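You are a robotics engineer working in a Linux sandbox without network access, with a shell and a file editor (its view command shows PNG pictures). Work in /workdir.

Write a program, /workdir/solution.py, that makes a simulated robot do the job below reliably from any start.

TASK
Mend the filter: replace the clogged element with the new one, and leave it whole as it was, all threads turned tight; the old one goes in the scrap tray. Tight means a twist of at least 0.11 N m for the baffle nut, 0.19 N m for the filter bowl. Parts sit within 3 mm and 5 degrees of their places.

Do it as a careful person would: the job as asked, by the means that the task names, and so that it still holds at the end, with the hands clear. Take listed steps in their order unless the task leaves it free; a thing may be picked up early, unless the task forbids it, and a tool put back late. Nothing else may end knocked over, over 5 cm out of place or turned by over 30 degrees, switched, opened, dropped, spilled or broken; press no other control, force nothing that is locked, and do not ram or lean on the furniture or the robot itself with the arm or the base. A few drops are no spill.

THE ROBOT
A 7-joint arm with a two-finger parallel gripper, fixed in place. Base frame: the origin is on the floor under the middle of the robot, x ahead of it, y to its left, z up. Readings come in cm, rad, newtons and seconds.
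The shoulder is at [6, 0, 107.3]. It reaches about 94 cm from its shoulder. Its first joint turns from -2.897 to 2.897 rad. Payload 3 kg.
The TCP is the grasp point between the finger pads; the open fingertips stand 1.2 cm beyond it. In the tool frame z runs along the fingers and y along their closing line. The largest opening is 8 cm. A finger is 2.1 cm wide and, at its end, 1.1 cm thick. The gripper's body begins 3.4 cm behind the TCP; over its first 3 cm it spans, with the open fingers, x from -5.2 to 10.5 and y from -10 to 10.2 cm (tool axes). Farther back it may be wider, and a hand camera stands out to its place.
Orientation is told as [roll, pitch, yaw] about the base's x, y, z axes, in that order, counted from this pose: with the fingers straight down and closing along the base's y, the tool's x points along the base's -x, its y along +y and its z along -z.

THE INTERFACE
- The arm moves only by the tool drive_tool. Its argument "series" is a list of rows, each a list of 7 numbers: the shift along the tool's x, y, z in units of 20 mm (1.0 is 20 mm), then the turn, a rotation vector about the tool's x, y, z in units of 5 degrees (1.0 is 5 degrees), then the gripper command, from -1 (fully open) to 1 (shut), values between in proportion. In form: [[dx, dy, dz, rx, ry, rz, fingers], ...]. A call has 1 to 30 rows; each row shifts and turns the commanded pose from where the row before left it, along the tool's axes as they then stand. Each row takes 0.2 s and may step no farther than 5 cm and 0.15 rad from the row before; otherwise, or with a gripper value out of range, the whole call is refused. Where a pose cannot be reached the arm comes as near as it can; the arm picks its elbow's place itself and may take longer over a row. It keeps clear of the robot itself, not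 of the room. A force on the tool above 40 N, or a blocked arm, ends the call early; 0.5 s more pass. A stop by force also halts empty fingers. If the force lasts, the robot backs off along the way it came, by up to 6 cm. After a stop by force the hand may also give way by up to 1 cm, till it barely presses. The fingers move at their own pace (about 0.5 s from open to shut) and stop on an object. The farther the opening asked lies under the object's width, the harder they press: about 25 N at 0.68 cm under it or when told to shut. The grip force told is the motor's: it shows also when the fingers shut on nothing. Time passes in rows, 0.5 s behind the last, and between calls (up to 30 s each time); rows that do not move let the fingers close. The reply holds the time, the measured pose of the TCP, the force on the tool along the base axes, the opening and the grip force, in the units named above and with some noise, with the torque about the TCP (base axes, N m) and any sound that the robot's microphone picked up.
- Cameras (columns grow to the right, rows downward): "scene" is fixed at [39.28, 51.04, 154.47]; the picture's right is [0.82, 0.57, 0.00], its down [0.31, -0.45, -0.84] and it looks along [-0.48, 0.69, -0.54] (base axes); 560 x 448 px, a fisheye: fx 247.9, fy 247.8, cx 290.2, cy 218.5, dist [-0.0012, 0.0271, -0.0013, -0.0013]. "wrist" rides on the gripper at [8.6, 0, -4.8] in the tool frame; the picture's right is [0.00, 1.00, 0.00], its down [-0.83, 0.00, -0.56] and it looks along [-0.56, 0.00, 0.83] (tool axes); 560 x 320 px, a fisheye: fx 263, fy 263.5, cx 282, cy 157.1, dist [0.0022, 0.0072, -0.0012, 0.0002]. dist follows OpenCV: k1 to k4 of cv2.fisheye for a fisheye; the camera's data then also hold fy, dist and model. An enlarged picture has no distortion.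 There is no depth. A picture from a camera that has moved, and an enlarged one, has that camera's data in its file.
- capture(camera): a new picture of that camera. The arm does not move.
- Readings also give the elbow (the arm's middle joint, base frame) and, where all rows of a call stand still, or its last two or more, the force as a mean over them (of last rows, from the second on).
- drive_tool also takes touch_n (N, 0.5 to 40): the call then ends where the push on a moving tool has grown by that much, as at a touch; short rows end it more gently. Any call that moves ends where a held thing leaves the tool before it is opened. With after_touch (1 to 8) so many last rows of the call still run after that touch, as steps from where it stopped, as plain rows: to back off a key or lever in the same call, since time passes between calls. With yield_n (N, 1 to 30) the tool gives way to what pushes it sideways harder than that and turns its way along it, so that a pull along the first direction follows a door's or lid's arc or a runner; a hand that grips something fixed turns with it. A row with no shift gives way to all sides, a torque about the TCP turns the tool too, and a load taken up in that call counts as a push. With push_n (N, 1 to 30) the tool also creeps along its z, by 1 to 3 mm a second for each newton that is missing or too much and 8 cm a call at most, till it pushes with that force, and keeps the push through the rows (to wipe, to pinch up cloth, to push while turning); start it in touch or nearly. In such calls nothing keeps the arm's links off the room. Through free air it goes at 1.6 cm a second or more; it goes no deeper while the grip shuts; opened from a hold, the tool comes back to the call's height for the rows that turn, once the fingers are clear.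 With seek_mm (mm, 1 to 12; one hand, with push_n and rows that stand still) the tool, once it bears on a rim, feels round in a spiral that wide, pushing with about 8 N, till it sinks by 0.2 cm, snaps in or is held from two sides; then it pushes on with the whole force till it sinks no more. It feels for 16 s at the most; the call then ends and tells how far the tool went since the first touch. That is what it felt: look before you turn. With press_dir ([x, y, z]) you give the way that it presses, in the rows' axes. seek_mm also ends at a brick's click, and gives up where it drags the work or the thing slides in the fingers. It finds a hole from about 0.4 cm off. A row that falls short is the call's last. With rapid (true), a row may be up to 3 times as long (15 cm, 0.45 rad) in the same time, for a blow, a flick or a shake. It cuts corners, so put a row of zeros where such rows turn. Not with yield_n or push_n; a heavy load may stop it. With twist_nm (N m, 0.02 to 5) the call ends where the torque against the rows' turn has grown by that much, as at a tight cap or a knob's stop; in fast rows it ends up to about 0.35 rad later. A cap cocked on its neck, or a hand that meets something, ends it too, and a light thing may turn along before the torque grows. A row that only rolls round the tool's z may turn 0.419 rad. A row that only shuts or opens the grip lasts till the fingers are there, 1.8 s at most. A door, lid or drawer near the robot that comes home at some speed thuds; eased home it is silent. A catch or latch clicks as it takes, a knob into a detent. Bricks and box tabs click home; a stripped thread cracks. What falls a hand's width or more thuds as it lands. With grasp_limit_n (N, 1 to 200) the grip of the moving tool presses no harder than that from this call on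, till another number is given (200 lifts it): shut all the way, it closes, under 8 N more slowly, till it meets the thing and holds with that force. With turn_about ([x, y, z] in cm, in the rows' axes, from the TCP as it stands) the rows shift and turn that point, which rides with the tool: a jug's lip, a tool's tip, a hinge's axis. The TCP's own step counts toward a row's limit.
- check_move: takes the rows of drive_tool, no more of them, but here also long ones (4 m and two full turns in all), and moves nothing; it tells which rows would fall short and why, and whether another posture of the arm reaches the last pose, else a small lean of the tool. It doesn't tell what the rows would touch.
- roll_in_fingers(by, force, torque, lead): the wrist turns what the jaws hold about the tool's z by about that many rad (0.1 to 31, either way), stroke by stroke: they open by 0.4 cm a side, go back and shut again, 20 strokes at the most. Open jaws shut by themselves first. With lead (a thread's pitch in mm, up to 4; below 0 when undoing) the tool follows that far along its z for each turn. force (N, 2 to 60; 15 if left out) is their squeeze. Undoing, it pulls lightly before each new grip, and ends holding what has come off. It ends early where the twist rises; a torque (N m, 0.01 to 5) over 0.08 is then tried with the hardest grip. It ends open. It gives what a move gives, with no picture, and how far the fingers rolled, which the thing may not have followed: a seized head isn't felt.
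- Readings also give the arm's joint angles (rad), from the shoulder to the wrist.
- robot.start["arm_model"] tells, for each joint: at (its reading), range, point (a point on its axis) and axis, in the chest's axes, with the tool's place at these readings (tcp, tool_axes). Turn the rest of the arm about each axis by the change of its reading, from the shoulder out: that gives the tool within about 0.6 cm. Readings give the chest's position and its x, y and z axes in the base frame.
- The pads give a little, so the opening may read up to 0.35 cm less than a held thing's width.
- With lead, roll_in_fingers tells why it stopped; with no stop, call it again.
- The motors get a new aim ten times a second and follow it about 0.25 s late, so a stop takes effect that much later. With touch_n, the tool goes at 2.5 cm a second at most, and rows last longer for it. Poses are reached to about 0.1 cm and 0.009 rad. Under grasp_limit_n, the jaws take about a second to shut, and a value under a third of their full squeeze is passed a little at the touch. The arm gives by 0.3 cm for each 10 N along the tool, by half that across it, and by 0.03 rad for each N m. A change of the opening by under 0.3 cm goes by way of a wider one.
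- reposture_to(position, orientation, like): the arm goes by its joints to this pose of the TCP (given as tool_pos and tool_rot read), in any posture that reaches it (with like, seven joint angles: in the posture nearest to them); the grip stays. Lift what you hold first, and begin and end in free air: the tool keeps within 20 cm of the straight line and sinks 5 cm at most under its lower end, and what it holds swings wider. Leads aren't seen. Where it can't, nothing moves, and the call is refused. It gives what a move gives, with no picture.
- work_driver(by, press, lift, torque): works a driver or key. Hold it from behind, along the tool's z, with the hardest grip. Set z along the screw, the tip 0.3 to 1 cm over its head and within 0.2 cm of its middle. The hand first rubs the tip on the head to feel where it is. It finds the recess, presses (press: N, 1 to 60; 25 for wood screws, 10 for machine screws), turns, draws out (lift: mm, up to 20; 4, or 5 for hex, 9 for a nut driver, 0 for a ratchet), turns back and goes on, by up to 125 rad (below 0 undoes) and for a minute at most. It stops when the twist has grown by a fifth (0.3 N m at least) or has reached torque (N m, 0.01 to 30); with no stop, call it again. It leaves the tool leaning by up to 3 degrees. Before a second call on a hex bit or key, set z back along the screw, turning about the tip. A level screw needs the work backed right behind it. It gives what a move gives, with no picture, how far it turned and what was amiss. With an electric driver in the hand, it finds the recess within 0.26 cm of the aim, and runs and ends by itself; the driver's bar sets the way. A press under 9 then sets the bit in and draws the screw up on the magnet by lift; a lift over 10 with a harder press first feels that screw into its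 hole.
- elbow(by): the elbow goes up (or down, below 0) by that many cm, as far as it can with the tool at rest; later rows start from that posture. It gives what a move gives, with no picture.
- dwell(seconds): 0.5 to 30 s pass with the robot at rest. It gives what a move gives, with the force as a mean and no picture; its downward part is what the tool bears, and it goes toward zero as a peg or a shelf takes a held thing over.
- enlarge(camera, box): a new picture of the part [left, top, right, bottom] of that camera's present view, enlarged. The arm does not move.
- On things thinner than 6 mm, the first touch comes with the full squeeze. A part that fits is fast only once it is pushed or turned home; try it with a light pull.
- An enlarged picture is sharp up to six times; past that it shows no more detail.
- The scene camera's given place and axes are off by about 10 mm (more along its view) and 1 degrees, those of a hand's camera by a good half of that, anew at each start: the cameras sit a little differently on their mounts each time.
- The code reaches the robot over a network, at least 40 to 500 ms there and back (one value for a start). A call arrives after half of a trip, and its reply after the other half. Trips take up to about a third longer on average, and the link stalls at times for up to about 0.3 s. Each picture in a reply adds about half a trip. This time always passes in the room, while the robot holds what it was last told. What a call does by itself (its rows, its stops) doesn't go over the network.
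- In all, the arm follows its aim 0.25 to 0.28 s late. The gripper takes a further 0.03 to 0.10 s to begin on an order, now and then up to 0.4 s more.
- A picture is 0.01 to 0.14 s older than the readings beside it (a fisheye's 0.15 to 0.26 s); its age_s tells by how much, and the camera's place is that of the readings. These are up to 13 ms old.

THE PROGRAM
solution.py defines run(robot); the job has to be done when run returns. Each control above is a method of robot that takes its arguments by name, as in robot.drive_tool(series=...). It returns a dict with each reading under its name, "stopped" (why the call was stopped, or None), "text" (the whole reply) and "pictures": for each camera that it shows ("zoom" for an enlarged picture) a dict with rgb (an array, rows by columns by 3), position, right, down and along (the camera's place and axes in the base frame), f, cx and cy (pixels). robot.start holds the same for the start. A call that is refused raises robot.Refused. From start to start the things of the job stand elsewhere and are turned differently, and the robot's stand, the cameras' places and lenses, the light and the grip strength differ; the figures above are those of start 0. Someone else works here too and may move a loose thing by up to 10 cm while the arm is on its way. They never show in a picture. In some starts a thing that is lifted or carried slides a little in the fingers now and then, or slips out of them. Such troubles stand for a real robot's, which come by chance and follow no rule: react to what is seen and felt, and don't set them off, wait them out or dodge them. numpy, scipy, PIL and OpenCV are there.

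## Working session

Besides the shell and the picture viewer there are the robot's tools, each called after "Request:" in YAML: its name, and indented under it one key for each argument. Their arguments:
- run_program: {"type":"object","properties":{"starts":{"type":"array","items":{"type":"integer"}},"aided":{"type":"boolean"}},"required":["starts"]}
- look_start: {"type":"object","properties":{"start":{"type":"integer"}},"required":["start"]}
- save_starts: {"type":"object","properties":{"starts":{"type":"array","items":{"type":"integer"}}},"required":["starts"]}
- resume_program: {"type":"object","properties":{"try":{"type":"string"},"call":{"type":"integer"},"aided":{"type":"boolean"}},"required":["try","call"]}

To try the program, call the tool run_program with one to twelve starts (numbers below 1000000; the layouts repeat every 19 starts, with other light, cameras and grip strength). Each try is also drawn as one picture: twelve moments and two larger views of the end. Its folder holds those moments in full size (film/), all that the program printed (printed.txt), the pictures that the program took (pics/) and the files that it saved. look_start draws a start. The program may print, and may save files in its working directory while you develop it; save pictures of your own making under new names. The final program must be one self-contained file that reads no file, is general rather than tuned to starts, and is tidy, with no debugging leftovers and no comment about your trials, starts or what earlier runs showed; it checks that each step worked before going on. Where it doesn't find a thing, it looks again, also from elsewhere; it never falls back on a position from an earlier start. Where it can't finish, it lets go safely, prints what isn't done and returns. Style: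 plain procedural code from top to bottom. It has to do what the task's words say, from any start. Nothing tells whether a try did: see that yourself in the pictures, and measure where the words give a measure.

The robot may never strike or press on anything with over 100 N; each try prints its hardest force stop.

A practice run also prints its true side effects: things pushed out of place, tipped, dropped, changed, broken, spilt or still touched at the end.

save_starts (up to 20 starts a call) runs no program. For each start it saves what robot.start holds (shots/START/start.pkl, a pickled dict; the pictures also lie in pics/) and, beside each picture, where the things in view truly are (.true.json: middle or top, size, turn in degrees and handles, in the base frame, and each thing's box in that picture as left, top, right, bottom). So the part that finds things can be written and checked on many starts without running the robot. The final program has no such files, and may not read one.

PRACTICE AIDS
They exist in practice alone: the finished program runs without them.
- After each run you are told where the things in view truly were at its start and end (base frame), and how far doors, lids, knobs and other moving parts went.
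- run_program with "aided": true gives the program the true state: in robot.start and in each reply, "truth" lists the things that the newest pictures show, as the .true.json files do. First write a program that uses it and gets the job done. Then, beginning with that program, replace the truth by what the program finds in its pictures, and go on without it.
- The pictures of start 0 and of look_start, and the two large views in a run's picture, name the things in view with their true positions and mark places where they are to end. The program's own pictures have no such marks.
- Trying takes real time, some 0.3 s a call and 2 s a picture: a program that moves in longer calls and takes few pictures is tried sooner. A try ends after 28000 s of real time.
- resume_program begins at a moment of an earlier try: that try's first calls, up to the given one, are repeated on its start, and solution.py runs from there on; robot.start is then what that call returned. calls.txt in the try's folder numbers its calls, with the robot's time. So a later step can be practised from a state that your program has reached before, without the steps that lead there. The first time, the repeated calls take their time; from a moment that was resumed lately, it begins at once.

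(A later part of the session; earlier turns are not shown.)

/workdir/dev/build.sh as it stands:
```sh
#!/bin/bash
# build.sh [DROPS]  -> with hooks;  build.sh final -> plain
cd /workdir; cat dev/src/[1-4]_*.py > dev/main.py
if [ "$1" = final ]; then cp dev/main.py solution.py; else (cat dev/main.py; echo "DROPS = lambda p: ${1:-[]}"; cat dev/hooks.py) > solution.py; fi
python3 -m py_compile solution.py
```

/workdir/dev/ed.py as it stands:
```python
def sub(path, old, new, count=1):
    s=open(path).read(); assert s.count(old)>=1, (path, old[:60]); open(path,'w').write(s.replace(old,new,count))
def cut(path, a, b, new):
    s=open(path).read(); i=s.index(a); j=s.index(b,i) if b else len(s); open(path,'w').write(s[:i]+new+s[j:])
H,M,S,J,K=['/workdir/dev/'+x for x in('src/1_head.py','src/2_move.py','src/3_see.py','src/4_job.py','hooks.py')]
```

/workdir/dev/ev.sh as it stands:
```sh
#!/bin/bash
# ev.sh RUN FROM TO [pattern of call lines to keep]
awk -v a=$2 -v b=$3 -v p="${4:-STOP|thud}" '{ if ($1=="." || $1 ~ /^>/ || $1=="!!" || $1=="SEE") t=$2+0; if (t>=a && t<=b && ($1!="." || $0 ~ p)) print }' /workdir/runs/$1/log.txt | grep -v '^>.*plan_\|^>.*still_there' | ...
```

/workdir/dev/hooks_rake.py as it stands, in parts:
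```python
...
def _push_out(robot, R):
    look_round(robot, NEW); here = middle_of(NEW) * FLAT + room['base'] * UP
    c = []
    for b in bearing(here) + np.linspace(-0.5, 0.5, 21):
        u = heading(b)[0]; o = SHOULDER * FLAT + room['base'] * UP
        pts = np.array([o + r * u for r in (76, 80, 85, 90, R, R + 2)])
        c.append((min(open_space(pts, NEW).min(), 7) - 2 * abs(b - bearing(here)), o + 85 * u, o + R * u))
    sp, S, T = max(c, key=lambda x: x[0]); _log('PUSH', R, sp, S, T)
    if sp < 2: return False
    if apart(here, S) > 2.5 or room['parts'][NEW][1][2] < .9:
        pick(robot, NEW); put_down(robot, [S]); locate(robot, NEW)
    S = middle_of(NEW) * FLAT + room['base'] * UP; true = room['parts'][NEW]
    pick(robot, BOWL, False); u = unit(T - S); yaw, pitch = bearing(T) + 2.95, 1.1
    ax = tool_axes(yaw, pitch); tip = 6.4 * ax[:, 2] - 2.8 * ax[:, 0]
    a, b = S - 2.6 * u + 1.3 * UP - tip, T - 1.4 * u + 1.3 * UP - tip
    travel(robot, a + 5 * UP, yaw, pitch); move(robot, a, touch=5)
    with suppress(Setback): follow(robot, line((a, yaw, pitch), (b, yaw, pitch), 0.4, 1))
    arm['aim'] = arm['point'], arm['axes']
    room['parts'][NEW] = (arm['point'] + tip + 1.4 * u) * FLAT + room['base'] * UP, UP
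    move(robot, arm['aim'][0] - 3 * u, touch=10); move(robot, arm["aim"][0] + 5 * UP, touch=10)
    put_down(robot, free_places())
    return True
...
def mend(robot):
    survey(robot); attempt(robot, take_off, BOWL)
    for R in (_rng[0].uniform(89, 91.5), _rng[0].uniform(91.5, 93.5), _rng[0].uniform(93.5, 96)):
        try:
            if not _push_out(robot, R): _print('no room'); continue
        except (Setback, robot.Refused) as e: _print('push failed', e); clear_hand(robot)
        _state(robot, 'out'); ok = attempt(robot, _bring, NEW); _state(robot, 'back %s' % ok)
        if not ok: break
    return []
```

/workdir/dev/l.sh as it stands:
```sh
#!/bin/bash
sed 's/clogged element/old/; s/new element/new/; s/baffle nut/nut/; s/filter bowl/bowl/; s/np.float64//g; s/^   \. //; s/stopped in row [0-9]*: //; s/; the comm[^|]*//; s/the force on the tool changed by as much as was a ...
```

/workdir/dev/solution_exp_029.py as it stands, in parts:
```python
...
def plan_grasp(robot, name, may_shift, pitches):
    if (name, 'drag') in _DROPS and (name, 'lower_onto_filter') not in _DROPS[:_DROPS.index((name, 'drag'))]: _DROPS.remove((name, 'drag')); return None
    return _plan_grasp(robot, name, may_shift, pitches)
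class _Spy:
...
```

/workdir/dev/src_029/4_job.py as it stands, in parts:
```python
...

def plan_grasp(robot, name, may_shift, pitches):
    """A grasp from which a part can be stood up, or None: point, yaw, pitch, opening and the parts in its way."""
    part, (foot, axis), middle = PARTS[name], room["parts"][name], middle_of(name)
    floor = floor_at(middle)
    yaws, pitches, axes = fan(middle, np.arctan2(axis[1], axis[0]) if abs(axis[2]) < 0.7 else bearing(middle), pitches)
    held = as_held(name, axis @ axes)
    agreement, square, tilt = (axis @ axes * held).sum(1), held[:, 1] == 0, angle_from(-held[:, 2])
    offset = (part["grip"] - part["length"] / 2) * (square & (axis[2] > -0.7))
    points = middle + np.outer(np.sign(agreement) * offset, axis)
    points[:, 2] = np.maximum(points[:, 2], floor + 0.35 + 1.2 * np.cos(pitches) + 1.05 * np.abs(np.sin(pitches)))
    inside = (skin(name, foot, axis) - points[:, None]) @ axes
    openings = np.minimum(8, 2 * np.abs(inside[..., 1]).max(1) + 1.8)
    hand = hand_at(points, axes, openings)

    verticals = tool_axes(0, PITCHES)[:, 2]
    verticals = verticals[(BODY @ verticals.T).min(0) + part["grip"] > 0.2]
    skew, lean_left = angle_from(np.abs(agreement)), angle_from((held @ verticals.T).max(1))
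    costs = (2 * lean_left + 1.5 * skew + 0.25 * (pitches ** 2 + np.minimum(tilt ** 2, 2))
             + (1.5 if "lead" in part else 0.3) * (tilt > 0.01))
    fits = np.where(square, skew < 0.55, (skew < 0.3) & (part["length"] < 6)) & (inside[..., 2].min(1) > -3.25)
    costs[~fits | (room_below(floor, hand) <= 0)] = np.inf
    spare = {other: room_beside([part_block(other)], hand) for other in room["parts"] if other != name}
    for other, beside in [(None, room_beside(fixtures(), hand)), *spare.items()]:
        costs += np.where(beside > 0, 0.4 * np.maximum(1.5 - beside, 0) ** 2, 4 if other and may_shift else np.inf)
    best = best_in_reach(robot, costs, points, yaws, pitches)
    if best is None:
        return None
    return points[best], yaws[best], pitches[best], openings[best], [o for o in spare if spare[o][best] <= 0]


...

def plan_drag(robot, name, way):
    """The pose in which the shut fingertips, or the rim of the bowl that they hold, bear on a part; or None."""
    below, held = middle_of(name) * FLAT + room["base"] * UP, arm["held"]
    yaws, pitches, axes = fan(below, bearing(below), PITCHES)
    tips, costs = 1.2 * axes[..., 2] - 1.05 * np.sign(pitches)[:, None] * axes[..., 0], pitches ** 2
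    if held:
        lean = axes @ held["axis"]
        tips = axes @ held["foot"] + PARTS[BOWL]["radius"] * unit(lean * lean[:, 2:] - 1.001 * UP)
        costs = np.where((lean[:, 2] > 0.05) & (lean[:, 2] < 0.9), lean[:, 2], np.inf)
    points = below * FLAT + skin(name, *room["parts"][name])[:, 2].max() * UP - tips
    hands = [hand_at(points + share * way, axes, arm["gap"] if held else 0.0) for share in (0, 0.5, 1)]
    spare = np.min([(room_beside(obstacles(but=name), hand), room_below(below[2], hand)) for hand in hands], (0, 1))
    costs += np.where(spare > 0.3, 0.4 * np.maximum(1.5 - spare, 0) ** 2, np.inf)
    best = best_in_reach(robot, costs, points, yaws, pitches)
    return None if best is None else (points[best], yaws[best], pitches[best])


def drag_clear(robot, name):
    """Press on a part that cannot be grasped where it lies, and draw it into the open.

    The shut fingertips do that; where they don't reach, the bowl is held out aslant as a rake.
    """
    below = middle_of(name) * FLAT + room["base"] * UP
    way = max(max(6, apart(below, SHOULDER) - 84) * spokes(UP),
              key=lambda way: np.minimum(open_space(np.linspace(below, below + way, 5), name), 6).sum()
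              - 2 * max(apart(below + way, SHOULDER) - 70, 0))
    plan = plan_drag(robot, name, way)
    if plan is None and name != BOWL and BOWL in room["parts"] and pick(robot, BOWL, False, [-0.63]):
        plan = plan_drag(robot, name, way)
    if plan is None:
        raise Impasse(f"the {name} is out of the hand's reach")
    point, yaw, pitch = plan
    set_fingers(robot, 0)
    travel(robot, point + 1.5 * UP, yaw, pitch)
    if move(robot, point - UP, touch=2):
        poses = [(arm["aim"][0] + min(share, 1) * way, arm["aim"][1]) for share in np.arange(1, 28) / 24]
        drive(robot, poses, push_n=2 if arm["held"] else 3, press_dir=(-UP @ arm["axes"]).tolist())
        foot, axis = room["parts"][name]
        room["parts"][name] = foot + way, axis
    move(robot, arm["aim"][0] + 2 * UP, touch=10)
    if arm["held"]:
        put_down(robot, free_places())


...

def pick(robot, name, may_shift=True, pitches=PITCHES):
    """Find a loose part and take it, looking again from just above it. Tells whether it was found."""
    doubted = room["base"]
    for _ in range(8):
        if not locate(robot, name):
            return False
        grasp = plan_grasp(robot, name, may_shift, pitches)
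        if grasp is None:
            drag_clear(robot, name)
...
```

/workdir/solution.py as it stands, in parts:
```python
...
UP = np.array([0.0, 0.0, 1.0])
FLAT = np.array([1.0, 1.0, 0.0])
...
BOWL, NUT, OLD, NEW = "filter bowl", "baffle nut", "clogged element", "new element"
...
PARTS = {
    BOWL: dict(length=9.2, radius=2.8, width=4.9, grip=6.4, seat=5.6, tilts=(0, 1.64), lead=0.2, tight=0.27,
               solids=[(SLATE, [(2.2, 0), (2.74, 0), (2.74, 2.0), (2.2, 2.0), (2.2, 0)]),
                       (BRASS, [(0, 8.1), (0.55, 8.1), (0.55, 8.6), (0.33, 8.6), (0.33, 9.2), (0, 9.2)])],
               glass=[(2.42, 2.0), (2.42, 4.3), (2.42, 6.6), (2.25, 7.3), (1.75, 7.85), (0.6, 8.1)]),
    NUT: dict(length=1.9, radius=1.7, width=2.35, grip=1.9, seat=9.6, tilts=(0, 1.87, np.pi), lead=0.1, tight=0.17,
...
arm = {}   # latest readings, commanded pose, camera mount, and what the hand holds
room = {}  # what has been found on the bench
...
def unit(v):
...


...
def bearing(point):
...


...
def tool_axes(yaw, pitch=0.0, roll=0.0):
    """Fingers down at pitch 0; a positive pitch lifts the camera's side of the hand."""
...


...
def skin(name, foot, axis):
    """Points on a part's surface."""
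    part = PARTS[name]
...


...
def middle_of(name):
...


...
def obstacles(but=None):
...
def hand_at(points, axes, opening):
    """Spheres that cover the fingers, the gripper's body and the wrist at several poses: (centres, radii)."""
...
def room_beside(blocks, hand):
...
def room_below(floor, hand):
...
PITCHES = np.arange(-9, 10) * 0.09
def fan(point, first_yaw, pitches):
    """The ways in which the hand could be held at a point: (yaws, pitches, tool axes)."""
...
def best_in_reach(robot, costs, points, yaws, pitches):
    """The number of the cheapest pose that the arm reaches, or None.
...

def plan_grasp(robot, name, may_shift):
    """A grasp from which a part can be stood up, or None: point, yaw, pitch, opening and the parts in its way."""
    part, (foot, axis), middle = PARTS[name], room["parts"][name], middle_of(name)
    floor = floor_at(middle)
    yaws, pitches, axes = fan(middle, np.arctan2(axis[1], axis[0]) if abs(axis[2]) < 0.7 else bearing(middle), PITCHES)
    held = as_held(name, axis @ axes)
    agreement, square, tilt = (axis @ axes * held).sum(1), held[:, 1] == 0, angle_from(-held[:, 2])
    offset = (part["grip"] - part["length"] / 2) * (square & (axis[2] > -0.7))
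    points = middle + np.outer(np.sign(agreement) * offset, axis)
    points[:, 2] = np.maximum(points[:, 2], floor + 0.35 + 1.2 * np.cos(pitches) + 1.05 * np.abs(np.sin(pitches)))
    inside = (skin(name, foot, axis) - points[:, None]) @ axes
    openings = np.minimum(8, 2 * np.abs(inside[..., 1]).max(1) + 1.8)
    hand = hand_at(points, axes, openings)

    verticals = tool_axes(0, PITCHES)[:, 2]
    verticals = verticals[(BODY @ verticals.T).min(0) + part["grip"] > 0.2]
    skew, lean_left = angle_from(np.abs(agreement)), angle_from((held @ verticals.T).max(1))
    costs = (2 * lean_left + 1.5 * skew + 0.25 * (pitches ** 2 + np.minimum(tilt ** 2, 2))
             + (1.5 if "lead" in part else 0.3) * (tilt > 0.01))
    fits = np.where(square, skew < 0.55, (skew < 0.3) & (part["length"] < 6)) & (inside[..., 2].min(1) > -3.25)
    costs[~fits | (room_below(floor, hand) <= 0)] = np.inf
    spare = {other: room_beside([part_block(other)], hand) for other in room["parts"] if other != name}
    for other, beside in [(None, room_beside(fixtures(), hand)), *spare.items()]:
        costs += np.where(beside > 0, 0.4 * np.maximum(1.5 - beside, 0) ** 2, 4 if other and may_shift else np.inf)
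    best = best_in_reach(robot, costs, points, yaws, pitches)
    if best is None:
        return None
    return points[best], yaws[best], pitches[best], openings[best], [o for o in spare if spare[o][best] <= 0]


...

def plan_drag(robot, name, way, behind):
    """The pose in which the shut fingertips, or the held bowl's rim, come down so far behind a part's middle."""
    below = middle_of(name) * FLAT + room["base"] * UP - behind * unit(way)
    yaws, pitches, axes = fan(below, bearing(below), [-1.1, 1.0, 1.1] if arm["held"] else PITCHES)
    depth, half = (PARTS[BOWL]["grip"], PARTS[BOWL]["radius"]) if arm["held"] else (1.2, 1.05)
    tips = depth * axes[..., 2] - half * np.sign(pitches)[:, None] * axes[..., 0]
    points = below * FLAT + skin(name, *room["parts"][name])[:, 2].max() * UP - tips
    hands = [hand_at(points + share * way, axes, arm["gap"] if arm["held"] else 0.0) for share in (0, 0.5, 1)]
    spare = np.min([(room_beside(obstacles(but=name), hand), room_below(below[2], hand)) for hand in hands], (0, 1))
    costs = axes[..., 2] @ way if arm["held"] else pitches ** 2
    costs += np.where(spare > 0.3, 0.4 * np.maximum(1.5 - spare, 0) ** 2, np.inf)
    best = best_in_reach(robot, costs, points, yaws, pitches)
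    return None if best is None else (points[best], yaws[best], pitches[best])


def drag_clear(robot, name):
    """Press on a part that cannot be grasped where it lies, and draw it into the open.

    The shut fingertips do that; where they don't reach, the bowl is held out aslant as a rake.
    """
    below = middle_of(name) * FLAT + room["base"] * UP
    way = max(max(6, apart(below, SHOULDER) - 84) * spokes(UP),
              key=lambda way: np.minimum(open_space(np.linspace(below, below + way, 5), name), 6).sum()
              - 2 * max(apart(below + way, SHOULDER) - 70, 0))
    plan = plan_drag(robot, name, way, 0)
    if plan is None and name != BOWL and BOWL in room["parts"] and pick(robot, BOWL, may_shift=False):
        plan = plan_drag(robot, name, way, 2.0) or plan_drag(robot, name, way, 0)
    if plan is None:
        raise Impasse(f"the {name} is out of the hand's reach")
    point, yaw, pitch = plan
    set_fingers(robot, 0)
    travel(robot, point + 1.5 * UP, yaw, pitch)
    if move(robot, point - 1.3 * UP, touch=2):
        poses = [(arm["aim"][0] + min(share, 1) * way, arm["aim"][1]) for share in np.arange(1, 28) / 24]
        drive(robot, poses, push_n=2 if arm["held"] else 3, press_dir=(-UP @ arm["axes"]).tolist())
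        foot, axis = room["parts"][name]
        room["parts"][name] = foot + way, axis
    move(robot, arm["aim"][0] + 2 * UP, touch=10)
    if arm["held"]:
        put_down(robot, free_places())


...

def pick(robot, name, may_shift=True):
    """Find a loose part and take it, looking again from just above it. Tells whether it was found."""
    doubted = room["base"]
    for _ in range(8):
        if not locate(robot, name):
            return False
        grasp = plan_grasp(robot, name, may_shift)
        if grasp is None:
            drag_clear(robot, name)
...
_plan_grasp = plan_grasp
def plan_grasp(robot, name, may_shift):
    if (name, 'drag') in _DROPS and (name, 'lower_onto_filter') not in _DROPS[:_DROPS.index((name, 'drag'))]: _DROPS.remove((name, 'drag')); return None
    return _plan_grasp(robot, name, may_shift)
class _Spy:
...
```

```bash
cd /workdir; bash dev/ev.sh 031_start17 321 470 'drag_clear|STOP|thud|travel' | cut -c1-230 | head -50
```

```text
 SEE 321.30 pic 23 new rad 3.00 OK scores [(0.81, 0), (0.3, 90)] at [44.79 81.93 75.98] yaw 0.00 err [-0.01 -0.07 -0.02] true tilt 0 135.00
> 321.30 locate new
326.10 follow<follow<travel p [41.08 74.42 95.29] r [-0. -0.18 1.13] F [-0.2 -0.3 0. ] g 8.00 0.00 q [ 1.04 0.98 0.17 0.91 -0.17 1.07 0.07] 
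 SEE 326.90 pic 24 new rad 3.00 OK scores [(0.83, 0), (0.31, 90)] at [44.79 81.91 75.98] yaw 0.00 err [-0.01 -0.09 -0.02] true tilt 0 135.00
> 326.90 locate bowl
331.50 follow<follow<travel p [31.1 54.24 95.49] r [-0. -0.01 1.13] F [-0.1 -0.1 0.5] g 8.00 0.10 q [ 0.91 0.29 0.24 2.02 -0.1 0.84 0.07] 
 SEE 333.30 pic 25 bowl rad 6.90 OK scores [(0.78, 0), (0.78, 0), (0.77, 0), (0.77, 0)] at [31.86 55.77 78.58] yaw 0.00 err [-0.04 -0.03 -0.02] true tilt 0 -170.00
> 333.30 pick new
>> 333.30 locate new
343.90 follow<follow<travel p [41.09 74.5 95.14] r [-0. -0.18 1.13] F [-0.1 -0.6 0.3] g 8.00 0.10 q [ 1.04 0.99 0.17 0.9 -0.16 1.08 0.06] 
 SEE 344.80 pic 26 new rad 3.00 OK scores [(0.83, 0), (0.26, 90)] at [44.75 81.85 75.98] yaw 0.00 err [-0.05 -0.15 -0.02] true tilt 0 135.00
 = plan_grasp None
>> 344.80 drag_clear new
 = plan_drag None
>>> 344.80 pick bowl
>>>> 344.80 locate bowl
351.40 follow<follow<travel p [31.09 54.25 95.28] r [ 0. -0.01 1.13] F [-0.3 0.9 1.8] g 8.00 0.10 q [ 0.91 0.29 0.24 2.02 -0.09 0.84 0.06] 
 SEE 353.20 pic 27 bowl rad 6.90 OK scores [(0.79, 0), (0.79, 0), (0.79, 0), (0.79, 0)] at [31.89 55.81 78.58] yaw 0.00 err [-0.01 0.01 -0.02] true tilt 0 -170.00
 = plan_grasp (([31.89, 55.81, 80.38]), 1.39, 0.0, 7.27, [])
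360.40 set_fingers<pick<drag_clear p [31.12 54.22 93.71] r [ 0. -0. 1.14] F [0.6 0.3 0.7] g 7.31 0.00 q [ 0.91 0.32 0.23 2.02 -0.09 0.81 0.07] 
361.70 follow<follow<travel p [31.85 55.85 93.71] r [0. 0. 1.4] F [-0.6 0.6 0.2] g 7.31 0.00 q [ 0.89 0.37 0.27 1.94 -0.13 0.85 -0.18] 
 NEAR pic 28 bowl 0.74 err [-0.05 -0.03 -0.02]
 = still_there True
 = plan_drag (([44.71, 79.34, 83.37]), 4.53, 1.1)
375.40 set_fingers<drag_clear<pick p [31.88 55.66 81.88] r [-0.01 0. 1.4 ] F [ 0.2 -0.2 -0.7] g 4.93 25.10 q [ 0.94 0.58 0.19 1.96 -0.19 0.62 -0.13] | off [-0.15 0.01 1.78] tilt 0 yaw -170.00
383.60 follow<follow<travel p [44.15 78.59 85.49] r [ 0.01 1.06 -1.85] F [-1. 0.3 -1.3] g 4.93 24.90 q [ 0.8 1.37 0.38 0.87 -1.34 -0.15 -2.33] | off [-0.06 0.03 1.73] tilt 61 yaw -6.00
384.60 follow<follow<travel p [43.98 79.01 85.8 ] r [ 0.01 1.08 -1.82] F [-0.4 0.4 -0.5] g 4.93 24.90 q [ 0.75 1.41 0.52 0.89 -1.29 -0.13 -2.53] STOP the arm was blocked (hand on something outside)| o
!! 384.60 drag_clear Setback a move was stopped (the arm was blocked (hand on something outside)
!! 384.60 pick Setback a move was stopped (the arm was blocked (hand on something outside)
> 384.60 clear_hand
>> 384.60 put_down
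 = plan_release (([31.85, 55.83, 80.38]), 4.46, 0.00, 2.10e-08, 4.99)
388.90 follow<follow<travel p [31.9 55.73 82.88] r [ 0. 0. -1.81] F [ 1. 0.2 -1.7] g 4.93 24.80 q [ 0.34 0.8 0.85 1.92 -0.83 0.82 -2.83] | off [-0.13 0.03 1.78] tilt 0 yaw 6.00
391.80 follow< p [31.93 55.8 80.39] r [ 0. 0.01 -1.81] F [-0.5 -0.1 0.6] g 4.93 25.40 q [ 0.37 0.84 0.81 1.9 -0.86 0.79 -2.81] STOP touch| off [-0.11 -0.01 1.79] tilt 0 yaw 6.00
> 405.10 locate new
414.90 follow<follow<travel p [40.9 73.84 95.28] r [ 0. -0.18 1.23] F [ 0.5 0.7 -0.8] g 8.01 0.00 q [ 0.95 0.97 0.33 0.96 -0.28 1.07 0. ] 
415.80 follow<follow<travel p [41.25 74.38 95.3 ] r [-0.01 -0.18 1.12] F [ 0. 0.6 -0.2] g 8.01 0.20 q [ 0.98 1. 0.29 0.89 -0.28 1.1 0.1 ] 
 SEE 416.70 pic 29 new rad 3.00 OK scores [(0.83, 0), (0.27, 90)] at [44.75 81.92 75.98] yaw 0.00 err [-0.05 -0.08 -0.02] true tilt 0 135.00
> 416.70 locate bowl
421.40 follow<follow<travel p [31.12 54.29 95.34] r [ 0. -0.01 1.14] F [-0.1 0.2 -0.3] g 8.01 0.00 q [ 0.76 0.3 0.39 2.02 -0.15 0.84 0.1 ] 
 SEE 423.20 pic 30 bowl rad 6.90 OK scores [(0.79, 0), (0.79, 0), (0.79, 0), (0.79, 0)] at [31.91 55.68 78.58] yaw 0.00 err [ 0.01 -0.02 -0.02] true tilt 0 6.00
> 423.20 pick new
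>> 423.20 locate new
432.80 follow<follow<travel p [41.01 74.45 95.19] r [ 0. -0.18 1.13] F [0.5 0.5 0.1] g 8.01 0.10 q [ 0.98 1.01 0.31 0.89 -0.29 1.1 0.1 ] 
 SEE 433.70 pic 31 new rad 3.00 OK scores [(0.84, 0), (0.26, 90)] at [44.79 81.91 75.98] yaw 0.00 err [-0.01 -0.09 -0.02] true tilt 0 135.00
 = plan_grasp None
>> 433.70 drag_clear new
 = plan_drag None
>>> 433.70 pick bowl
>>>> 433.70 locate bowl
```

```bash
cd /workdir; grep -n '!!' runs/031_start1/log.txt | cut -c1-150 | head -30; bash dev/ev.sh 031_start1 1137 1900 'drag_clear|STOP|thud|clear_hand|unwind' | grep -v "plan_release None" | cut -c1-230 | head -90
```

```text
240:!! 420.20 drag_clear Setback the filter bowl slipped out of the fingers
241:!! 420.20 pick Setback the filter bowl slipped out of the fingers
815:!! 1316.80 put_down Setback there is no place to put the filter bowl down
816:!! 1316.80 drag_clear Setback there is no place to put the filter bowl down
817:!! 1316.80 pick Setback there is no place to put the filter bowl down
844:!! 1316.80 put_down Setback there is no place to put the filter bowl down
911:!! 1988.10 drag_clear Impasse the new element is out of the hand's reach
912:!! 1988.10 pick Impasse the new element is out of the hand's reach
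978:!! 2100.80 drag_clear Impasse the new element is out of the hand's reach
979:!! 2100.80 pick Impasse the new element is out of the hand's reach
 SEE 1137.20 pic 62 new rad 3.00 OK scores [(0.83, 0), (0.33, 90)] at [ 99.44 -13.57 76.02] yaw 0.00 err [-0.16 0.03 0.02] true tilt 0 0.00
> 1137.20 locate new
 SEE 1143.70 pic 63 new rad 3.00 OK scores [(0.83, 0), (0.33, 90)] at [ 99.43 -13.59 76.02] yaw 0.00 err [-0.17 0.01 0.02] true tilt 0 0.00
> 1143.70 locate bowl
 SEE 1152.60 pic 64 bowl rad 6.90 OK scores [(0.78, 0), (0.78, 0), (0.77, 0), (0.77, 0)] at [66.92 25.74 78.62] yaw 0.00 err [ 0.02 -0.06 0.02] true tilt 0 -133.00
> 1152.60 pick new
>> 1152.60 locate new
 SEE 1166.40 pic 65 new rad 3.00 OK scores [(0.84, 0), (0.33, 90)] at [ 99.48 -13.63 76.02] yaw 0.00 err [-0.12 -0.03 0.02] true tilt 0 0.00
 = plan_grasp None
>> 1166.40 drag_clear new
 = plan_drag None
>>> 1166.40 pick bowl
>>>> 1166.40 locate bowl
 SEE 1176.80 pic 66 bowl rad 6.90 OK scores [(0.77, 0), (0.77, 0), (0.77, 0), (0.77, 0)] at [66.9 25.73 78.62] yaw 0.00 err [ 0. -0.07 0.02] true tilt 0 -133.00
 = plan_grasp (([66.9 , 25.73, 80.42]), 0.66, 0.0, 7.09, [])
1184.10 set_fingers<pick<drag_clear p [64.29 25.02 94.14] r [-0. 0.01 0.4 ] F [-0.8 0.4 0.3] g 7.06 0.10 q [-0.2 0.5 0.67 1.85 -0.38 0.93 0.25] 
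 NEAR pic 67 bowl 0.70 err [ 0.04 -0.1 0.02]
 = still_there True
 = plan_drag None
 = plan_drag (([ 95.09, -12.99, 83.42]), 2.99, 1.1)
1201.20 set_fingers<drag_clear<pick p [66.92 25.95 81.8 ] r [ 0. -0. 0.66] F [ 0.2 -1.3 -0.5] g 4.79 35.10 q [-0.12 0.8 0.58 1.73 -0.58 0.79 0.09] | off [-0.01 0.05 1.7 ] tilt 0 yaw -133.00
1215.00 follow< p [ 95.16 -13.27 82.98] r [0. 1.1 3. ] F [ 0.3 0.7 -0.8] g 4.79 35.10 q [-0.33 1.71 0.54 0.36 -1.18 0.04 -2.55] STOP touch| off [0.1 0. 1.7] tilt 68 yaw 17.00
1216.50 drag_clear<pick<_bring p [ 94.5 -12.92 83.03] r [0.01 1.11 3. ] F [-0.2 0. -0.7] g 4.79 34.90 q [-0.35 1.59 0.35 0.48 -1.49 -0.02 -2.06] STOP the arm was blocked| off [ 0.15 -0.06 1.72] tilt 6
>>> 1218.70 put_down
 = plan_release (([66.97, 26.01, 80.28]), 2.99, -0.00, 0.0, 4.85)
1230.40 follow< p [67. 26.02 80.47] r [ 0. -0.01 2.99] F [-0.1 0.2 0.5] g 4.79 35.30 q [-0.24 0.91 0.74 1.7 -0.77 0.86 -2.15] STOP touch| off [0.11 0. 1.67] tilt 4 yaw 2.00
1232.10 set_fingers<put_down<drag_clear p [67. 26.01 80.46] r [ 0. -0.01 2.99] F [-0.5 1.1 -0.5] g 5.39 0.00 q [-0.24 0.91 0.74 1.7 -0.77 0.86 -2.15] 
1233.60 set_fingers<put_down<drag_clear p [67. 26.01 80.46] r [ 0. -0.01 2.99] F [-0.4 -0.5 0.7] g 7.00 0.00 q [-0.24 0.91 0.74 1.7 -0.77 0.86 -2.15] 
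>> 1234.80 locate new
 SEE 1246.40 pic 68 new rad 3.00 NONE scores []
 SEE 1246.40 pic 68 new rad 35 OK scores [(0.81, 0), (0.81, 0), (0.81, 0), (0.81, 0)] at [ 99.56 -13.69 76.02] yaw 0.00 err [-0.14 -0.09 0.02] true tilt 0 1.00
 SEE 1256.90 pic 69 new rad 3.00 OK scores [(0.84, 0), (0.25, 90)] at [ 99.54 -13.64 76.02] yaw 0.00 err [-0.16 -0.04 0.02] true tilt 0 1.00
 = plan_grasp None
>> 1256.90 drag_clear new
 = plan_drag None
>>> 1256.90 pick bowl
>>>> 1256.90 locate bowl
 SEE 1267.40 pic 70 bowl rad 6.90 OK scores [(0.77, 0), (0.77, 0), (0.77, 0), (0.77, 0)] at [67.53 26.02 78.62] yaw 0.00 err [ 0.03 -0.08 0.02] true tilt 0 0.00
 = plan_grasp (([67.53, 26.02, 80.42]), 0.66, 0.0, 7.09, [])
1275.00 set_fingers<pick<drag_clear p [64.43 25.38 93.87] r [-0. -0. 0.4] F [-0.2 0. 0.1] g 7.10 0.00 q [ 0.01 0.45 0.45 1.85 -0.24 0.89 0.16] 
 NEAR pic 71 bowl 0.71 err [ 0.03 -0.08 0.02]
 = still_there True
 = plan_drag None
 = plan_drag (([ 95.16, -13. , 83.42]), 2.99, 1.1)
1296.50 set_fingers<drag_clear<pick p [67.68 26.08 81.8 ] r [-0. 0. 0.66] F [-0.2 -0.1 -1.4] g 4.83 35.50 q [ 0.04 0.76 0.41 1.71 -0.41 0.76 -0.02] | off [-0.03 0.01 1.7 ] tilt 0 yaw 0.00
1310.80 follow< p [ 95.22 -12.91 83.11] r [0. 1.1 3. ] F [-0.4 0. -1.5] g 4.83 34.60 q [-0.3 1.65 0.35 0.42 -1.08 -0. -2.45] STOP touch| off [ 0.04 -0.03 1.65] tilt 64 yaw 111.00
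1314.30 drag_clear<pick<_bring p [ 89.95 -12.28 82.67] r [-0.01 1.1 2.99] F [-0.5 0.4 -0.4] g 4.83 34.20 q [-0.13 1.63 -0.74 0.11 -2.23 -0.34 -0.18] | off [ 0.12 -0. 1.7 ] tilt 65 yaw 110.00
>>> 1316.80 put_down
!! 1316.80 put_down Setback there is no place to put the bowl down
!! 1316.80 drag_clear Setback there is no place to put the bowl down
!! 1316.80 pick Setback there is no place to put the bowl down
> 1316.80 clear_hand
>> 1316.80 put_down
!! 1316.80 put_down Setback there is no place to put the bowl down
1848.00 follow< p [ 90.04 -12.29 79.15] r [-0.01 1.1 2.99] F [ 0.6 -0.4 -0.3] g 4.83 34.50 q [-0.13 1.63 -0.44 0.2 -2.44 -0.24 -0.28] STOP touch| off [ 0.1 -0.01 1.61] tilt 65 yaw 111.00
1849.70 set_fingers<clear_hand p [ 90.03 -12.29 79.15] r [-0. 1.09 2.99] F [ 0.1 0.6 -0.2] g 6.82 0.00 q [-0.13 1.63 -0.44 0.2 -2.44 -0.24 -0.28] 
1875.90 unwind_arm<clear_hand p [ 55.36 7.88 108.99] r [ 0. -0. 0.16] F [-0.5 0.3 -0.2] g 6.82 0.00 q [ 0.16 -0.16 0. 2.2 0. 1.09 -0. ] 
> 1875.90 locate new
 SEE 1884.90 pic 72 new rad 3.00 NONE scores [(0.23, 90)] at [91.52 -8.36 75.39] yaw 61.53 err [-8.78 5.04 -0.61] true tilt 0 13.00
 SEE 1884.90 pic 72 new rad 35 OK scores [(0.75, 0), (0.75, 0), (0.75, 0), (0.75, 0)] at [100.21 -13.45 76.02] yaw 0.00 err [-0.09 -0.05 0.02] true tilt 0 13.00
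 SEE 1895.90 pic 73 new rad 3.00 OK scores [(0.8, 0), (0.27, 90)] at [100.18 -13.45 76.02] yaw 0.00 err [-0.12 -0.05 0.02] true tilt 0 13.00
> 1895.90 locate bowl
```

View /workdir/runs/031_start17/film.png

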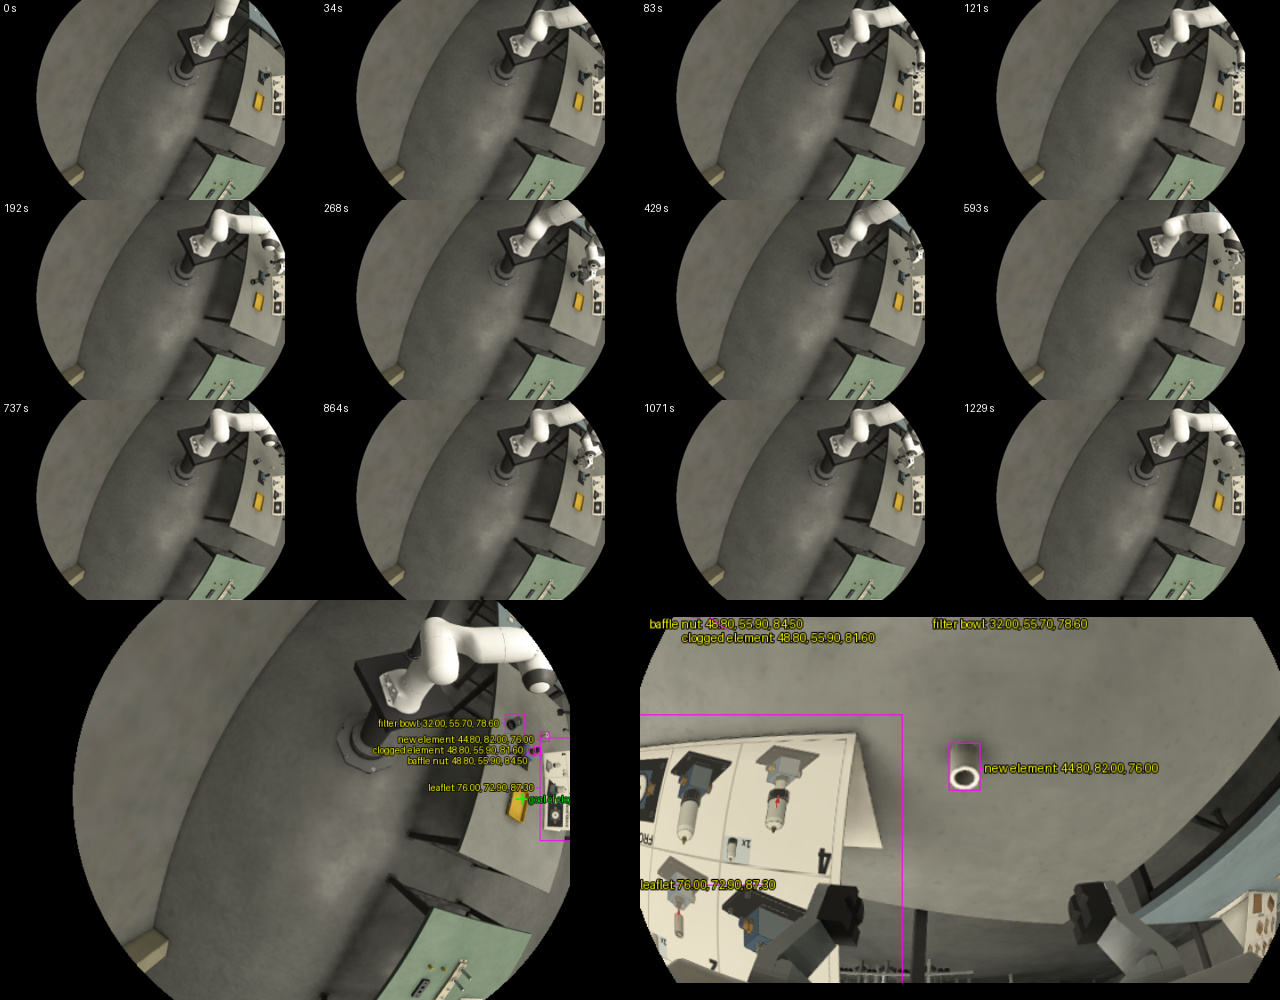

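```bash
cd /workdir/dev; cp -r src src_031; cat > /tmp/e.py <<'EOF'
from ed import *
sub(J, 'def plan_grasp(robot, name, may_shift):', 'def plan_grasp(robot, name, may_shift, pitches):')
sub(J, 'else bearing(middle), PITCHES)', 'else bearing(middle), pitches)')
sub(J, 'def pick(robot, name, may_shift=True):', 'def pick(robot, name, may_shift=True, pitches=PITCHES):')
sub(J, 'plan_grasp(robot, name, may_shift)\n', 'plan_grasp(robot, name, may_shift, pitches)\n')
cut(J, 'def plan_drag(', 'def drag_clear', '''def plan_drag(robot, name, way):
    """The pose in which the shut fingertips bear on a part, or the held bowl's rim just behind it; or None."""
    below, held = middle_of(name) * FLAT + room["base"] * UP, arm["held"]
    yaws, pitches, axes = fan(below, bearing(below), PITCHES)
    tips, costs = 1.2 * axes[..., 2] - 1.05 * np.sign(pitches)[:, None] * axes[..., 0], pitches ** 2
    if held:
        lean = axes @ held["axis"]
        tips = axes @ held["foot"] + PARTS[BOWL]["radius"] * unit(lean * lean[:, 2:] - 1.001 * UP) + 2 * unit(way)
        costs = np.where((lean @ unit(way) > 0.7) & (lean[:, 2] > 0.25), -lean @ way, np.inf)
    points = below * FLAT + skin(name, *room["parts"][name])[:, 2].max() * UP - tips
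    hands = [hand_at(points + share * way, axes, arm["gap"] if held else 0.0) for share in (0, 0.5, 1)]
    spare = np.min([(room_beside(obstacles(but=name), hand), room_below(below[2], hand)) for hand in hands], (0, 1))
    costs += np.where(spare > 0.3, 0.4 * np.maximum(1.5 - spare, 0) ** 2, np.inf)
    best = best_in_reach(robot, costs, points, yaws, pitches)
    return None if best is None else (points[best], yaws[best], pitches[best])


''')
sub(J, '''    plan = plan_drag(robot, name, way, 0)
    if plan is None and name != BOWL and BOWL in room["parts"] and pick(robot, BOWL, may_shift=False):
        plan = plan_drag(robot, name, way, 2.0) or plan_drag(robot, name, way, 0)
''', '''    plan = plan_drag(robot, name, way)
    if plan is None and name != BOWL and BOWL in room["parts"] and pick(robot, BOWL, False, [-0.4]):
        plan = plan_drag(robot, name, way)
''')
sub(K, 'def plan_grasp(robot, name, may_shift):', 'def plan_grasp(robot, name, may_shift, pitches):')
sub(K, '_plan_grasp(robot, name, may_shift)', '_plan_grasp(robot, name, may_shift, pitches)')
R='/workdir/dev/hooks_rake.py'
sub(R, '''pick(robot, BOWL, False); u = unit(T - S); yaw, pitch = bearing(T) + 2.95, 1.1
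    ax = tool_axes(yaw, pitch); tip = 6.4 * ax[:, 2] - 2.8 * ax[:, 0]''', '''pick(robot, BOWL, False, [-0.4]); u = unit(T - S); yaw, pitch = bearing(T) + 3.05, 0.81
    ax = tool_axes(yaw, pitch); lean = ax @ arm['held']['axis']; tip = ax @ arm['held']['foot'] + 2.8 * unit(lean * lean[2] - UP)''')
sub(R, "(_rng[0].uniform(89, 91.5), _rng[0].uniform(91.5, 93.5), _rng[0].uniform(93.5, 96))", "(_rng[0].uniform(89, 91.5), _rng[0].uniform(91.5, 93.3), _rng[0].uniform(93.3, 95))")
EOF
PYTHONPATH=. python3 /tmp/e.py; bash build.sh; cat hooks_rake.py >> ../solution.py; python3 -m py_compile ../solution.py; rm -f ../runs/030*/shots.pkl ../runs/031*/shots.pkl; df -h /workdir | tail -1
```

```text
/dev/vda        252G  3.6G   78G   5% /
```

Request:
run_program:
  starts: [16,35,54,7,26,1,17,36]
  aided: true

```text
start 16: the program ran to its end; ended at 866 s after 636 calls; force stops 0; side effects: none; picture: runs/032_start16/film.png
truly, at the start (base frame, cm): new element middle [35.8, 81.9, 76.0], turned -84.0 degrees; baffle nut middle [41.7, 62.9, 84.5], turned -45.0 degrees; filter bowl middle [41.7, 62.9, 84.2], turned -45.0 degrees; clogged element middle [41.7, 62.9, 81.6], turned -45.0 degrees; scrap tray top [61.5, 44.5, 74.5], turned -45.0 degrees
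truly, at the end (base frame, cm): new element middle [33.1, 90.6, 76.0], turned -66.0 degrees; baffle nut middle [41.7, 62.9, 84.5], turned -45.0 degrees; filter bowl middle [41.6, 46.1, 78.6], turned 120.0 degrees; clogged element middle [41.7, 62.9, 81.6], turned -45.0 degrees; scrap tray top [61.5, 44.5, 74.5], turned -45.0 degrees
out R 90.8 tilt 0 bowl tilt 0 t 272
back True R 66.1 tilt 0 bowl tilt 0 t 398
push failed the filter bowl could not be grasped
out R 85.8 tilt 0 bowl tilt 0 t 503
back True R 66.0 tilt 0 bowl tilt 0 t 568
out R 94.6 tilt 0 bowl tilt 0 t 695
new element: the new element is out of the hand's reach
back False R 94.6 tilt 0 bowl tilt 0 t 866
The filter is mended.

start 35: the program ran to its end; ended at 904 s after 625 calls; force stops 0; side effects: none; picture: runs/032_start35/film.png
truly, at the start (base frame, cm): new element middle [35.8, 81.9, 76.0], turned -84.0 degrees; baffle nut middle [41.7, 62.9, 84.5], turned -45.0 degrees; filter bowl middle [41.7, 62.9, 84.2], turned -45.0 degrees; clogged element middle [41.7, 62.9, 81.6], turned -45.0 degrees; scrap tray top [61.5, 44.6, 74.5], turned -45.0 degrees
truly, at the end (base frame, cm): new element middle [24.6, 63.2, 76.0], turned -168.0 degrees; baffle nut middle [41.7, 62.9, 84.5], turned -45.0 degrees; filter bowl middle [41.4, 45.7, 78.6], turned 54.0 degrees; clogged element middle [41.7, 62.9, 81.6], turned -45.0 degrees; scrap tray top [61.5, 44.6, 74.5], turned -45.0 degrees
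out R 89.9 tilt 0 bowl tilt 0 t 279
back True R 65.7 tilt 0 bowl tilt 0 t 386
out R 93.2 tilt 0 bowl tilt 0 t 514
back True R 65.7 tilt 0 bowl tilt 0 t 646
out R 93.9 tilt 0 bowl tilt 0 t 774
back True R 65.9 tilt 0 bowl tilt 0 t 904
The filter is mended.

start 54: the program ran to its end; ended at 1038 s after 667 calls; force stops 0; side effects: none; picture: runs/032_start54/film.png
truly, at the start (base frame, cm): new element middle [35.8, 81.9, 76.0], turned -84.0 degrees; baffle nut middle [41.7, 62.9, 84.5], turned -45.0 degrees; filter bowl middle [41.7, 62.9, 84.2], turned -45.0 degrees; clogged element middle [41.7, 62.9, 81.6], turned -45.0 degrees; scrap tray top [61.5, 44.5, 74.5], turned -45.0 degrees
truly, at the end (base frame, cm): new element middle [24.8, 63.0, 76.0], turned -22.0 degrees; baffle nut middle [41.7, 62.9, 84.5], turned -45.0 degrees; filter bowl middle [42.0, 46.1, 78.6], turned -49.0 degrees; clogged element middle [41.7, 62.9, 81.6], turned -45.0 degrees; scrap tray top [61.5, 44.5, 74.5], turned -45.0 degrees
push failed the new element could not be grasped
out R 83.4 tilt 0 bowl tilt 0 t 234
back True R 65.4 tilt 0 bowl tilt 0 t 305
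out R 92.4 tilt 0 bowl tilt 0 t 441
back True R 65.7 tilt 0 bowl tilt 0 t 581
out R 93.6 tilt 0 bowl tilt 0 t 719
new element: the filter bowl slipped out of the fingers
new element: the new element is out of the hand's reach
back True R 65.7 tilt 0 bowl tilt 0 t 1037
The filter is mended.

start 7: the program ran to its end; ended at 1082 s after 722 calls; force stops 0; side effects: none; picture: runs/032_start7/film.png
truly, at the start (base frame, cm): new element middle [26.3, 81.5, 76.0], turned -25.0 degrees; baffle nut middle [34.6, 55.9, 84.5], turned -45.0 degrees; filter bowl middle [34.6, 55.9, 84.2], turned -45.0 degrees; clogged element middle [34.6, 55.9, 81.6], turned -45.0 degrees; scrap tray top [54.4, 37.5, 74.5], turned -45.0 degrees
truly, at the end (base frame, cm): new element middle [21.8, 65.6, 76.0], turned 56.0 degrees; baffle nut middle [34.6, 55.9, 84.5], turned -45.0 degrees; filter bowl middle [34.9, 38.9, 78.6], turned 80.0 degrees; clogged element middle [34.6, 55.9, 81.6], turned -45.0 degrees; scrap tray top [54.4, 37.5, 74.5], turned -45.0 degrees; leaflet middle [55.8, 84.7, 87.3], turned -50.0 degrees
out R 91.5 tilt 0 bowl tilt 0 t 249
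back True R 67.6 tilt 0 bowl tilt 0 t 382
out R 93.5 tilt 0 bowl tilt 0 t 509
back True R 67.7 tilt 0 bowl tilt 0 t 640
out R 93.4 tilt 0 bowl tilt 0 t 768
new element: the new element is out of the hand's reach
new element: the filter bowl could not be grasped
back True R 67.5 tilt 0 bowl tilt 0 t 1082
The filter is mended.

start 26: the program ran to its end; ended at 1051 s after 701 calls; force stops 0; side effects: none; picture: runs/032_start26/film.png
truly, at the start (base frame, cm): new element middle [26.3, 81.5, 76.0], turned -25.0 degrees; baffle nut middle [34.6, 55.9, 84.5], turned -45.0 degrees; filter bowl middle [34.6, 55.9, 84.2], turned -45.0 degrees; clogged element middle [34.6, 55.9, 81.6], turned -45.0 degrees; scrap tray top [54.4, 37.5, 74.5], turned -45.0 degrees
truly, at the end (base frame, cm): new element middle [24.3, 93.2, 76.0], turned -89.0 degrees; baffle nut middle [34.6, 55.9, 84.5], turned -45.0 degrees; filter bowl middle [17.7, 56.1, 78.6], turned 135.0 degrees; clogged element middle [34.6, 55.9, 81.6], turned -45.0 degrees; scrap tray top [54.4, 37.5, 74.5], turned -45.0 degrees; leaflet middle [55.8, 84.7, 87.3], turned -50.0 degrees
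out R 90.9 tilt 0 bowl tilt 0 t 297
new element: the new element is out of the hand's reach
back True R 67.9 tilt 0 bowl tilt 0 t 545
push failed the filter bowl slipped out of the fingers
out R 85.7 tilt 0 bowl tilt 0 t 650
back True R 68.1 tilt 0 bowl tilt 0 t 713
out R 95.0 tilt 0 bowl tilt 0 t 865
back False R 95.0 tilt 0 bowl tilt 0 t 1051
The filter is mended.

start 1: the program ran to its end; ended at 1249 s after 715 calls; force stops 0; side effects: none; picture: runs/032_start1/film.png
truly, at the start (base frame, cm): new element middle [82.6, 12.9, 76.0], turned -36.0 degrees; baffle nut middle [69.0, 10.0, 84.5], turned -90.0 degrees; filter bowl middle [69.0, 10.0, 84.2], turned -90.0 degrees; clogged element middle [69.0, 10.0, 81.6], turned -90.0 degrees; scrap tray top [70.0, -17.0, 74.5], turned -90.0 degrees; scrap tray middle [70.0, -17.0, 75.5], turned -90.0 degrees
truly, at the end (base frame, cm): new element middle [99.0, -13.8, 76.0], turned 35.0 degrees; baffle nut middle [69.0, 10.0, 84.5], turned -90.0 degrees; filter bowl middle [67.1, 26.1, 78.6], turned 4.0 degrees; clogged element middle [69.0, 10.0, 81.6], turned -90.0 degrees; scrap tray top [70.0, -17.0, 74.5], turned -90.0 degrees; scrap tray middle [70.0, -17.0, 75.5], turned -90.0 degrees; leaflet middle [99.3, 15.8, 87.3], turned -89.0 degrees
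out R 90.3 tilt 0 bowl tilt 0 t 391
back True R 51.2 tilt 0 bowl tilt 0 t 557
out R 92.7 tilt 0 bowl tilt 0 t 718
back True R 51.3 tilt 0 bowl tilt 0 t 878
out R 94.0 tilt 0 bowl tilt 0 t 1030
new element: the new element is out of the hand's reach
back False R 94.0 tilt 0 bowl tilt 0 t 1248
The filter is mended.

start 17: the program ran to its end; ended at 1010 s after 656 calls; force stops 0; side effects: none; picture: runs/032_start17/film.png
truly, at the start (base frame, cm): new element middle [43.3, 71.3, 76.0], turned 143.0 degrees; baffle nut middle [48.8, 55.9, 84.5], turned -45.0 degrees; filter bowl middle [48.8, 55.9, 84.2], turned -45.0 degrees; clogged element middle [48.8, 55.9, 81.6], turned -45.0 degrees; scrap tray top [68.6, 37.5, 74.5], turned -45.0 degrees
truly, at the end (base frame, cm): new element middle [46.0, 85.8, 76.0], turned 136.0 degrees; baffle nut middle [48.8, 55.9, 84.5], turned -45.0 degrees; filter bowl middle [31.9, 55.8, 78.6], turned -14.0 degrees; clogged element middle [48.8, 55.9, 81.6], turned -45.0 degrees; scrap tray top [68.6, 37.5, 74.5], turned -45.0 degrees; leaflet middle [76.0, 72.9, 87.3], turned -29.0 degrees
out R 89.9 tilt 0 bowl tilt 0 t 300
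back True R 61.9 tilt 0 bowl tilt 0 t 414
out R 92.5 tilt 0 bowl tilt 0 t 548
back True R 61.7 tilt 0 bowl tilt 0 t 688
out R 94.7 tilt 0 bowl tilt 0 t 824
new element: the new element is out of the hand's reach
back False R 94.7 tilt 0 bowl tilt 0 t 1009
The filter is mended.

start 36: the program ran to its end; ended at 996 s after 642 calls; force stops 0; side effects: none; picture: runs/032_start36/film.png
truly, at the start (base frame, cm): new element middle [43.3, 71.3, 76.0], turned 143.0 degrees; baffle nut middle [48.8, 55.9, 84.5], turned -45.0 degrees; filter bowl middle [48.8, 55.9, 84.2], turned -45.0 degrees; clogged element middle [48.8, 55.9, 81.6], turned -45.0 degrees; scrap tray top [68.6, 37.5, 74.5], turned -45.0 degrees
truly, at the end (base frame, cm): new element middle [45.7, 85.2, 76.0], turned 135.0 degrees; baffle nut middle [48.8, 55.9, 84.5], turned -45.0 degrees; filter bowl middle [31.8, 55.8, 78.6], turned -9.0 degrees; clogged element middle [48.8, 55.9, 81.6], turned -45.0 degrees; scrap tray top [68.6, 37.5, 74.5], turned -45.0 degrees; leaflet middle [76.0, 72.9, 87.3], turned -29.0 degrees
out R 86.6 tilt 0 bowl tilt 0 t 319
back True R 61.7 tilt 0 bowl tilt 0 t 382
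out R 91.8 tilt 0 bowl tilt 0 t 521
back True R 61.6 tilt 0 bowl tilt 0 t 664
out R 94.0 tilt 0 bowl tilt 0 t 805
new element: the new element is out of the hand's reach
back False R 94.0 tilt 0 bowl tilt 0 t 995
The filter is mended.
```

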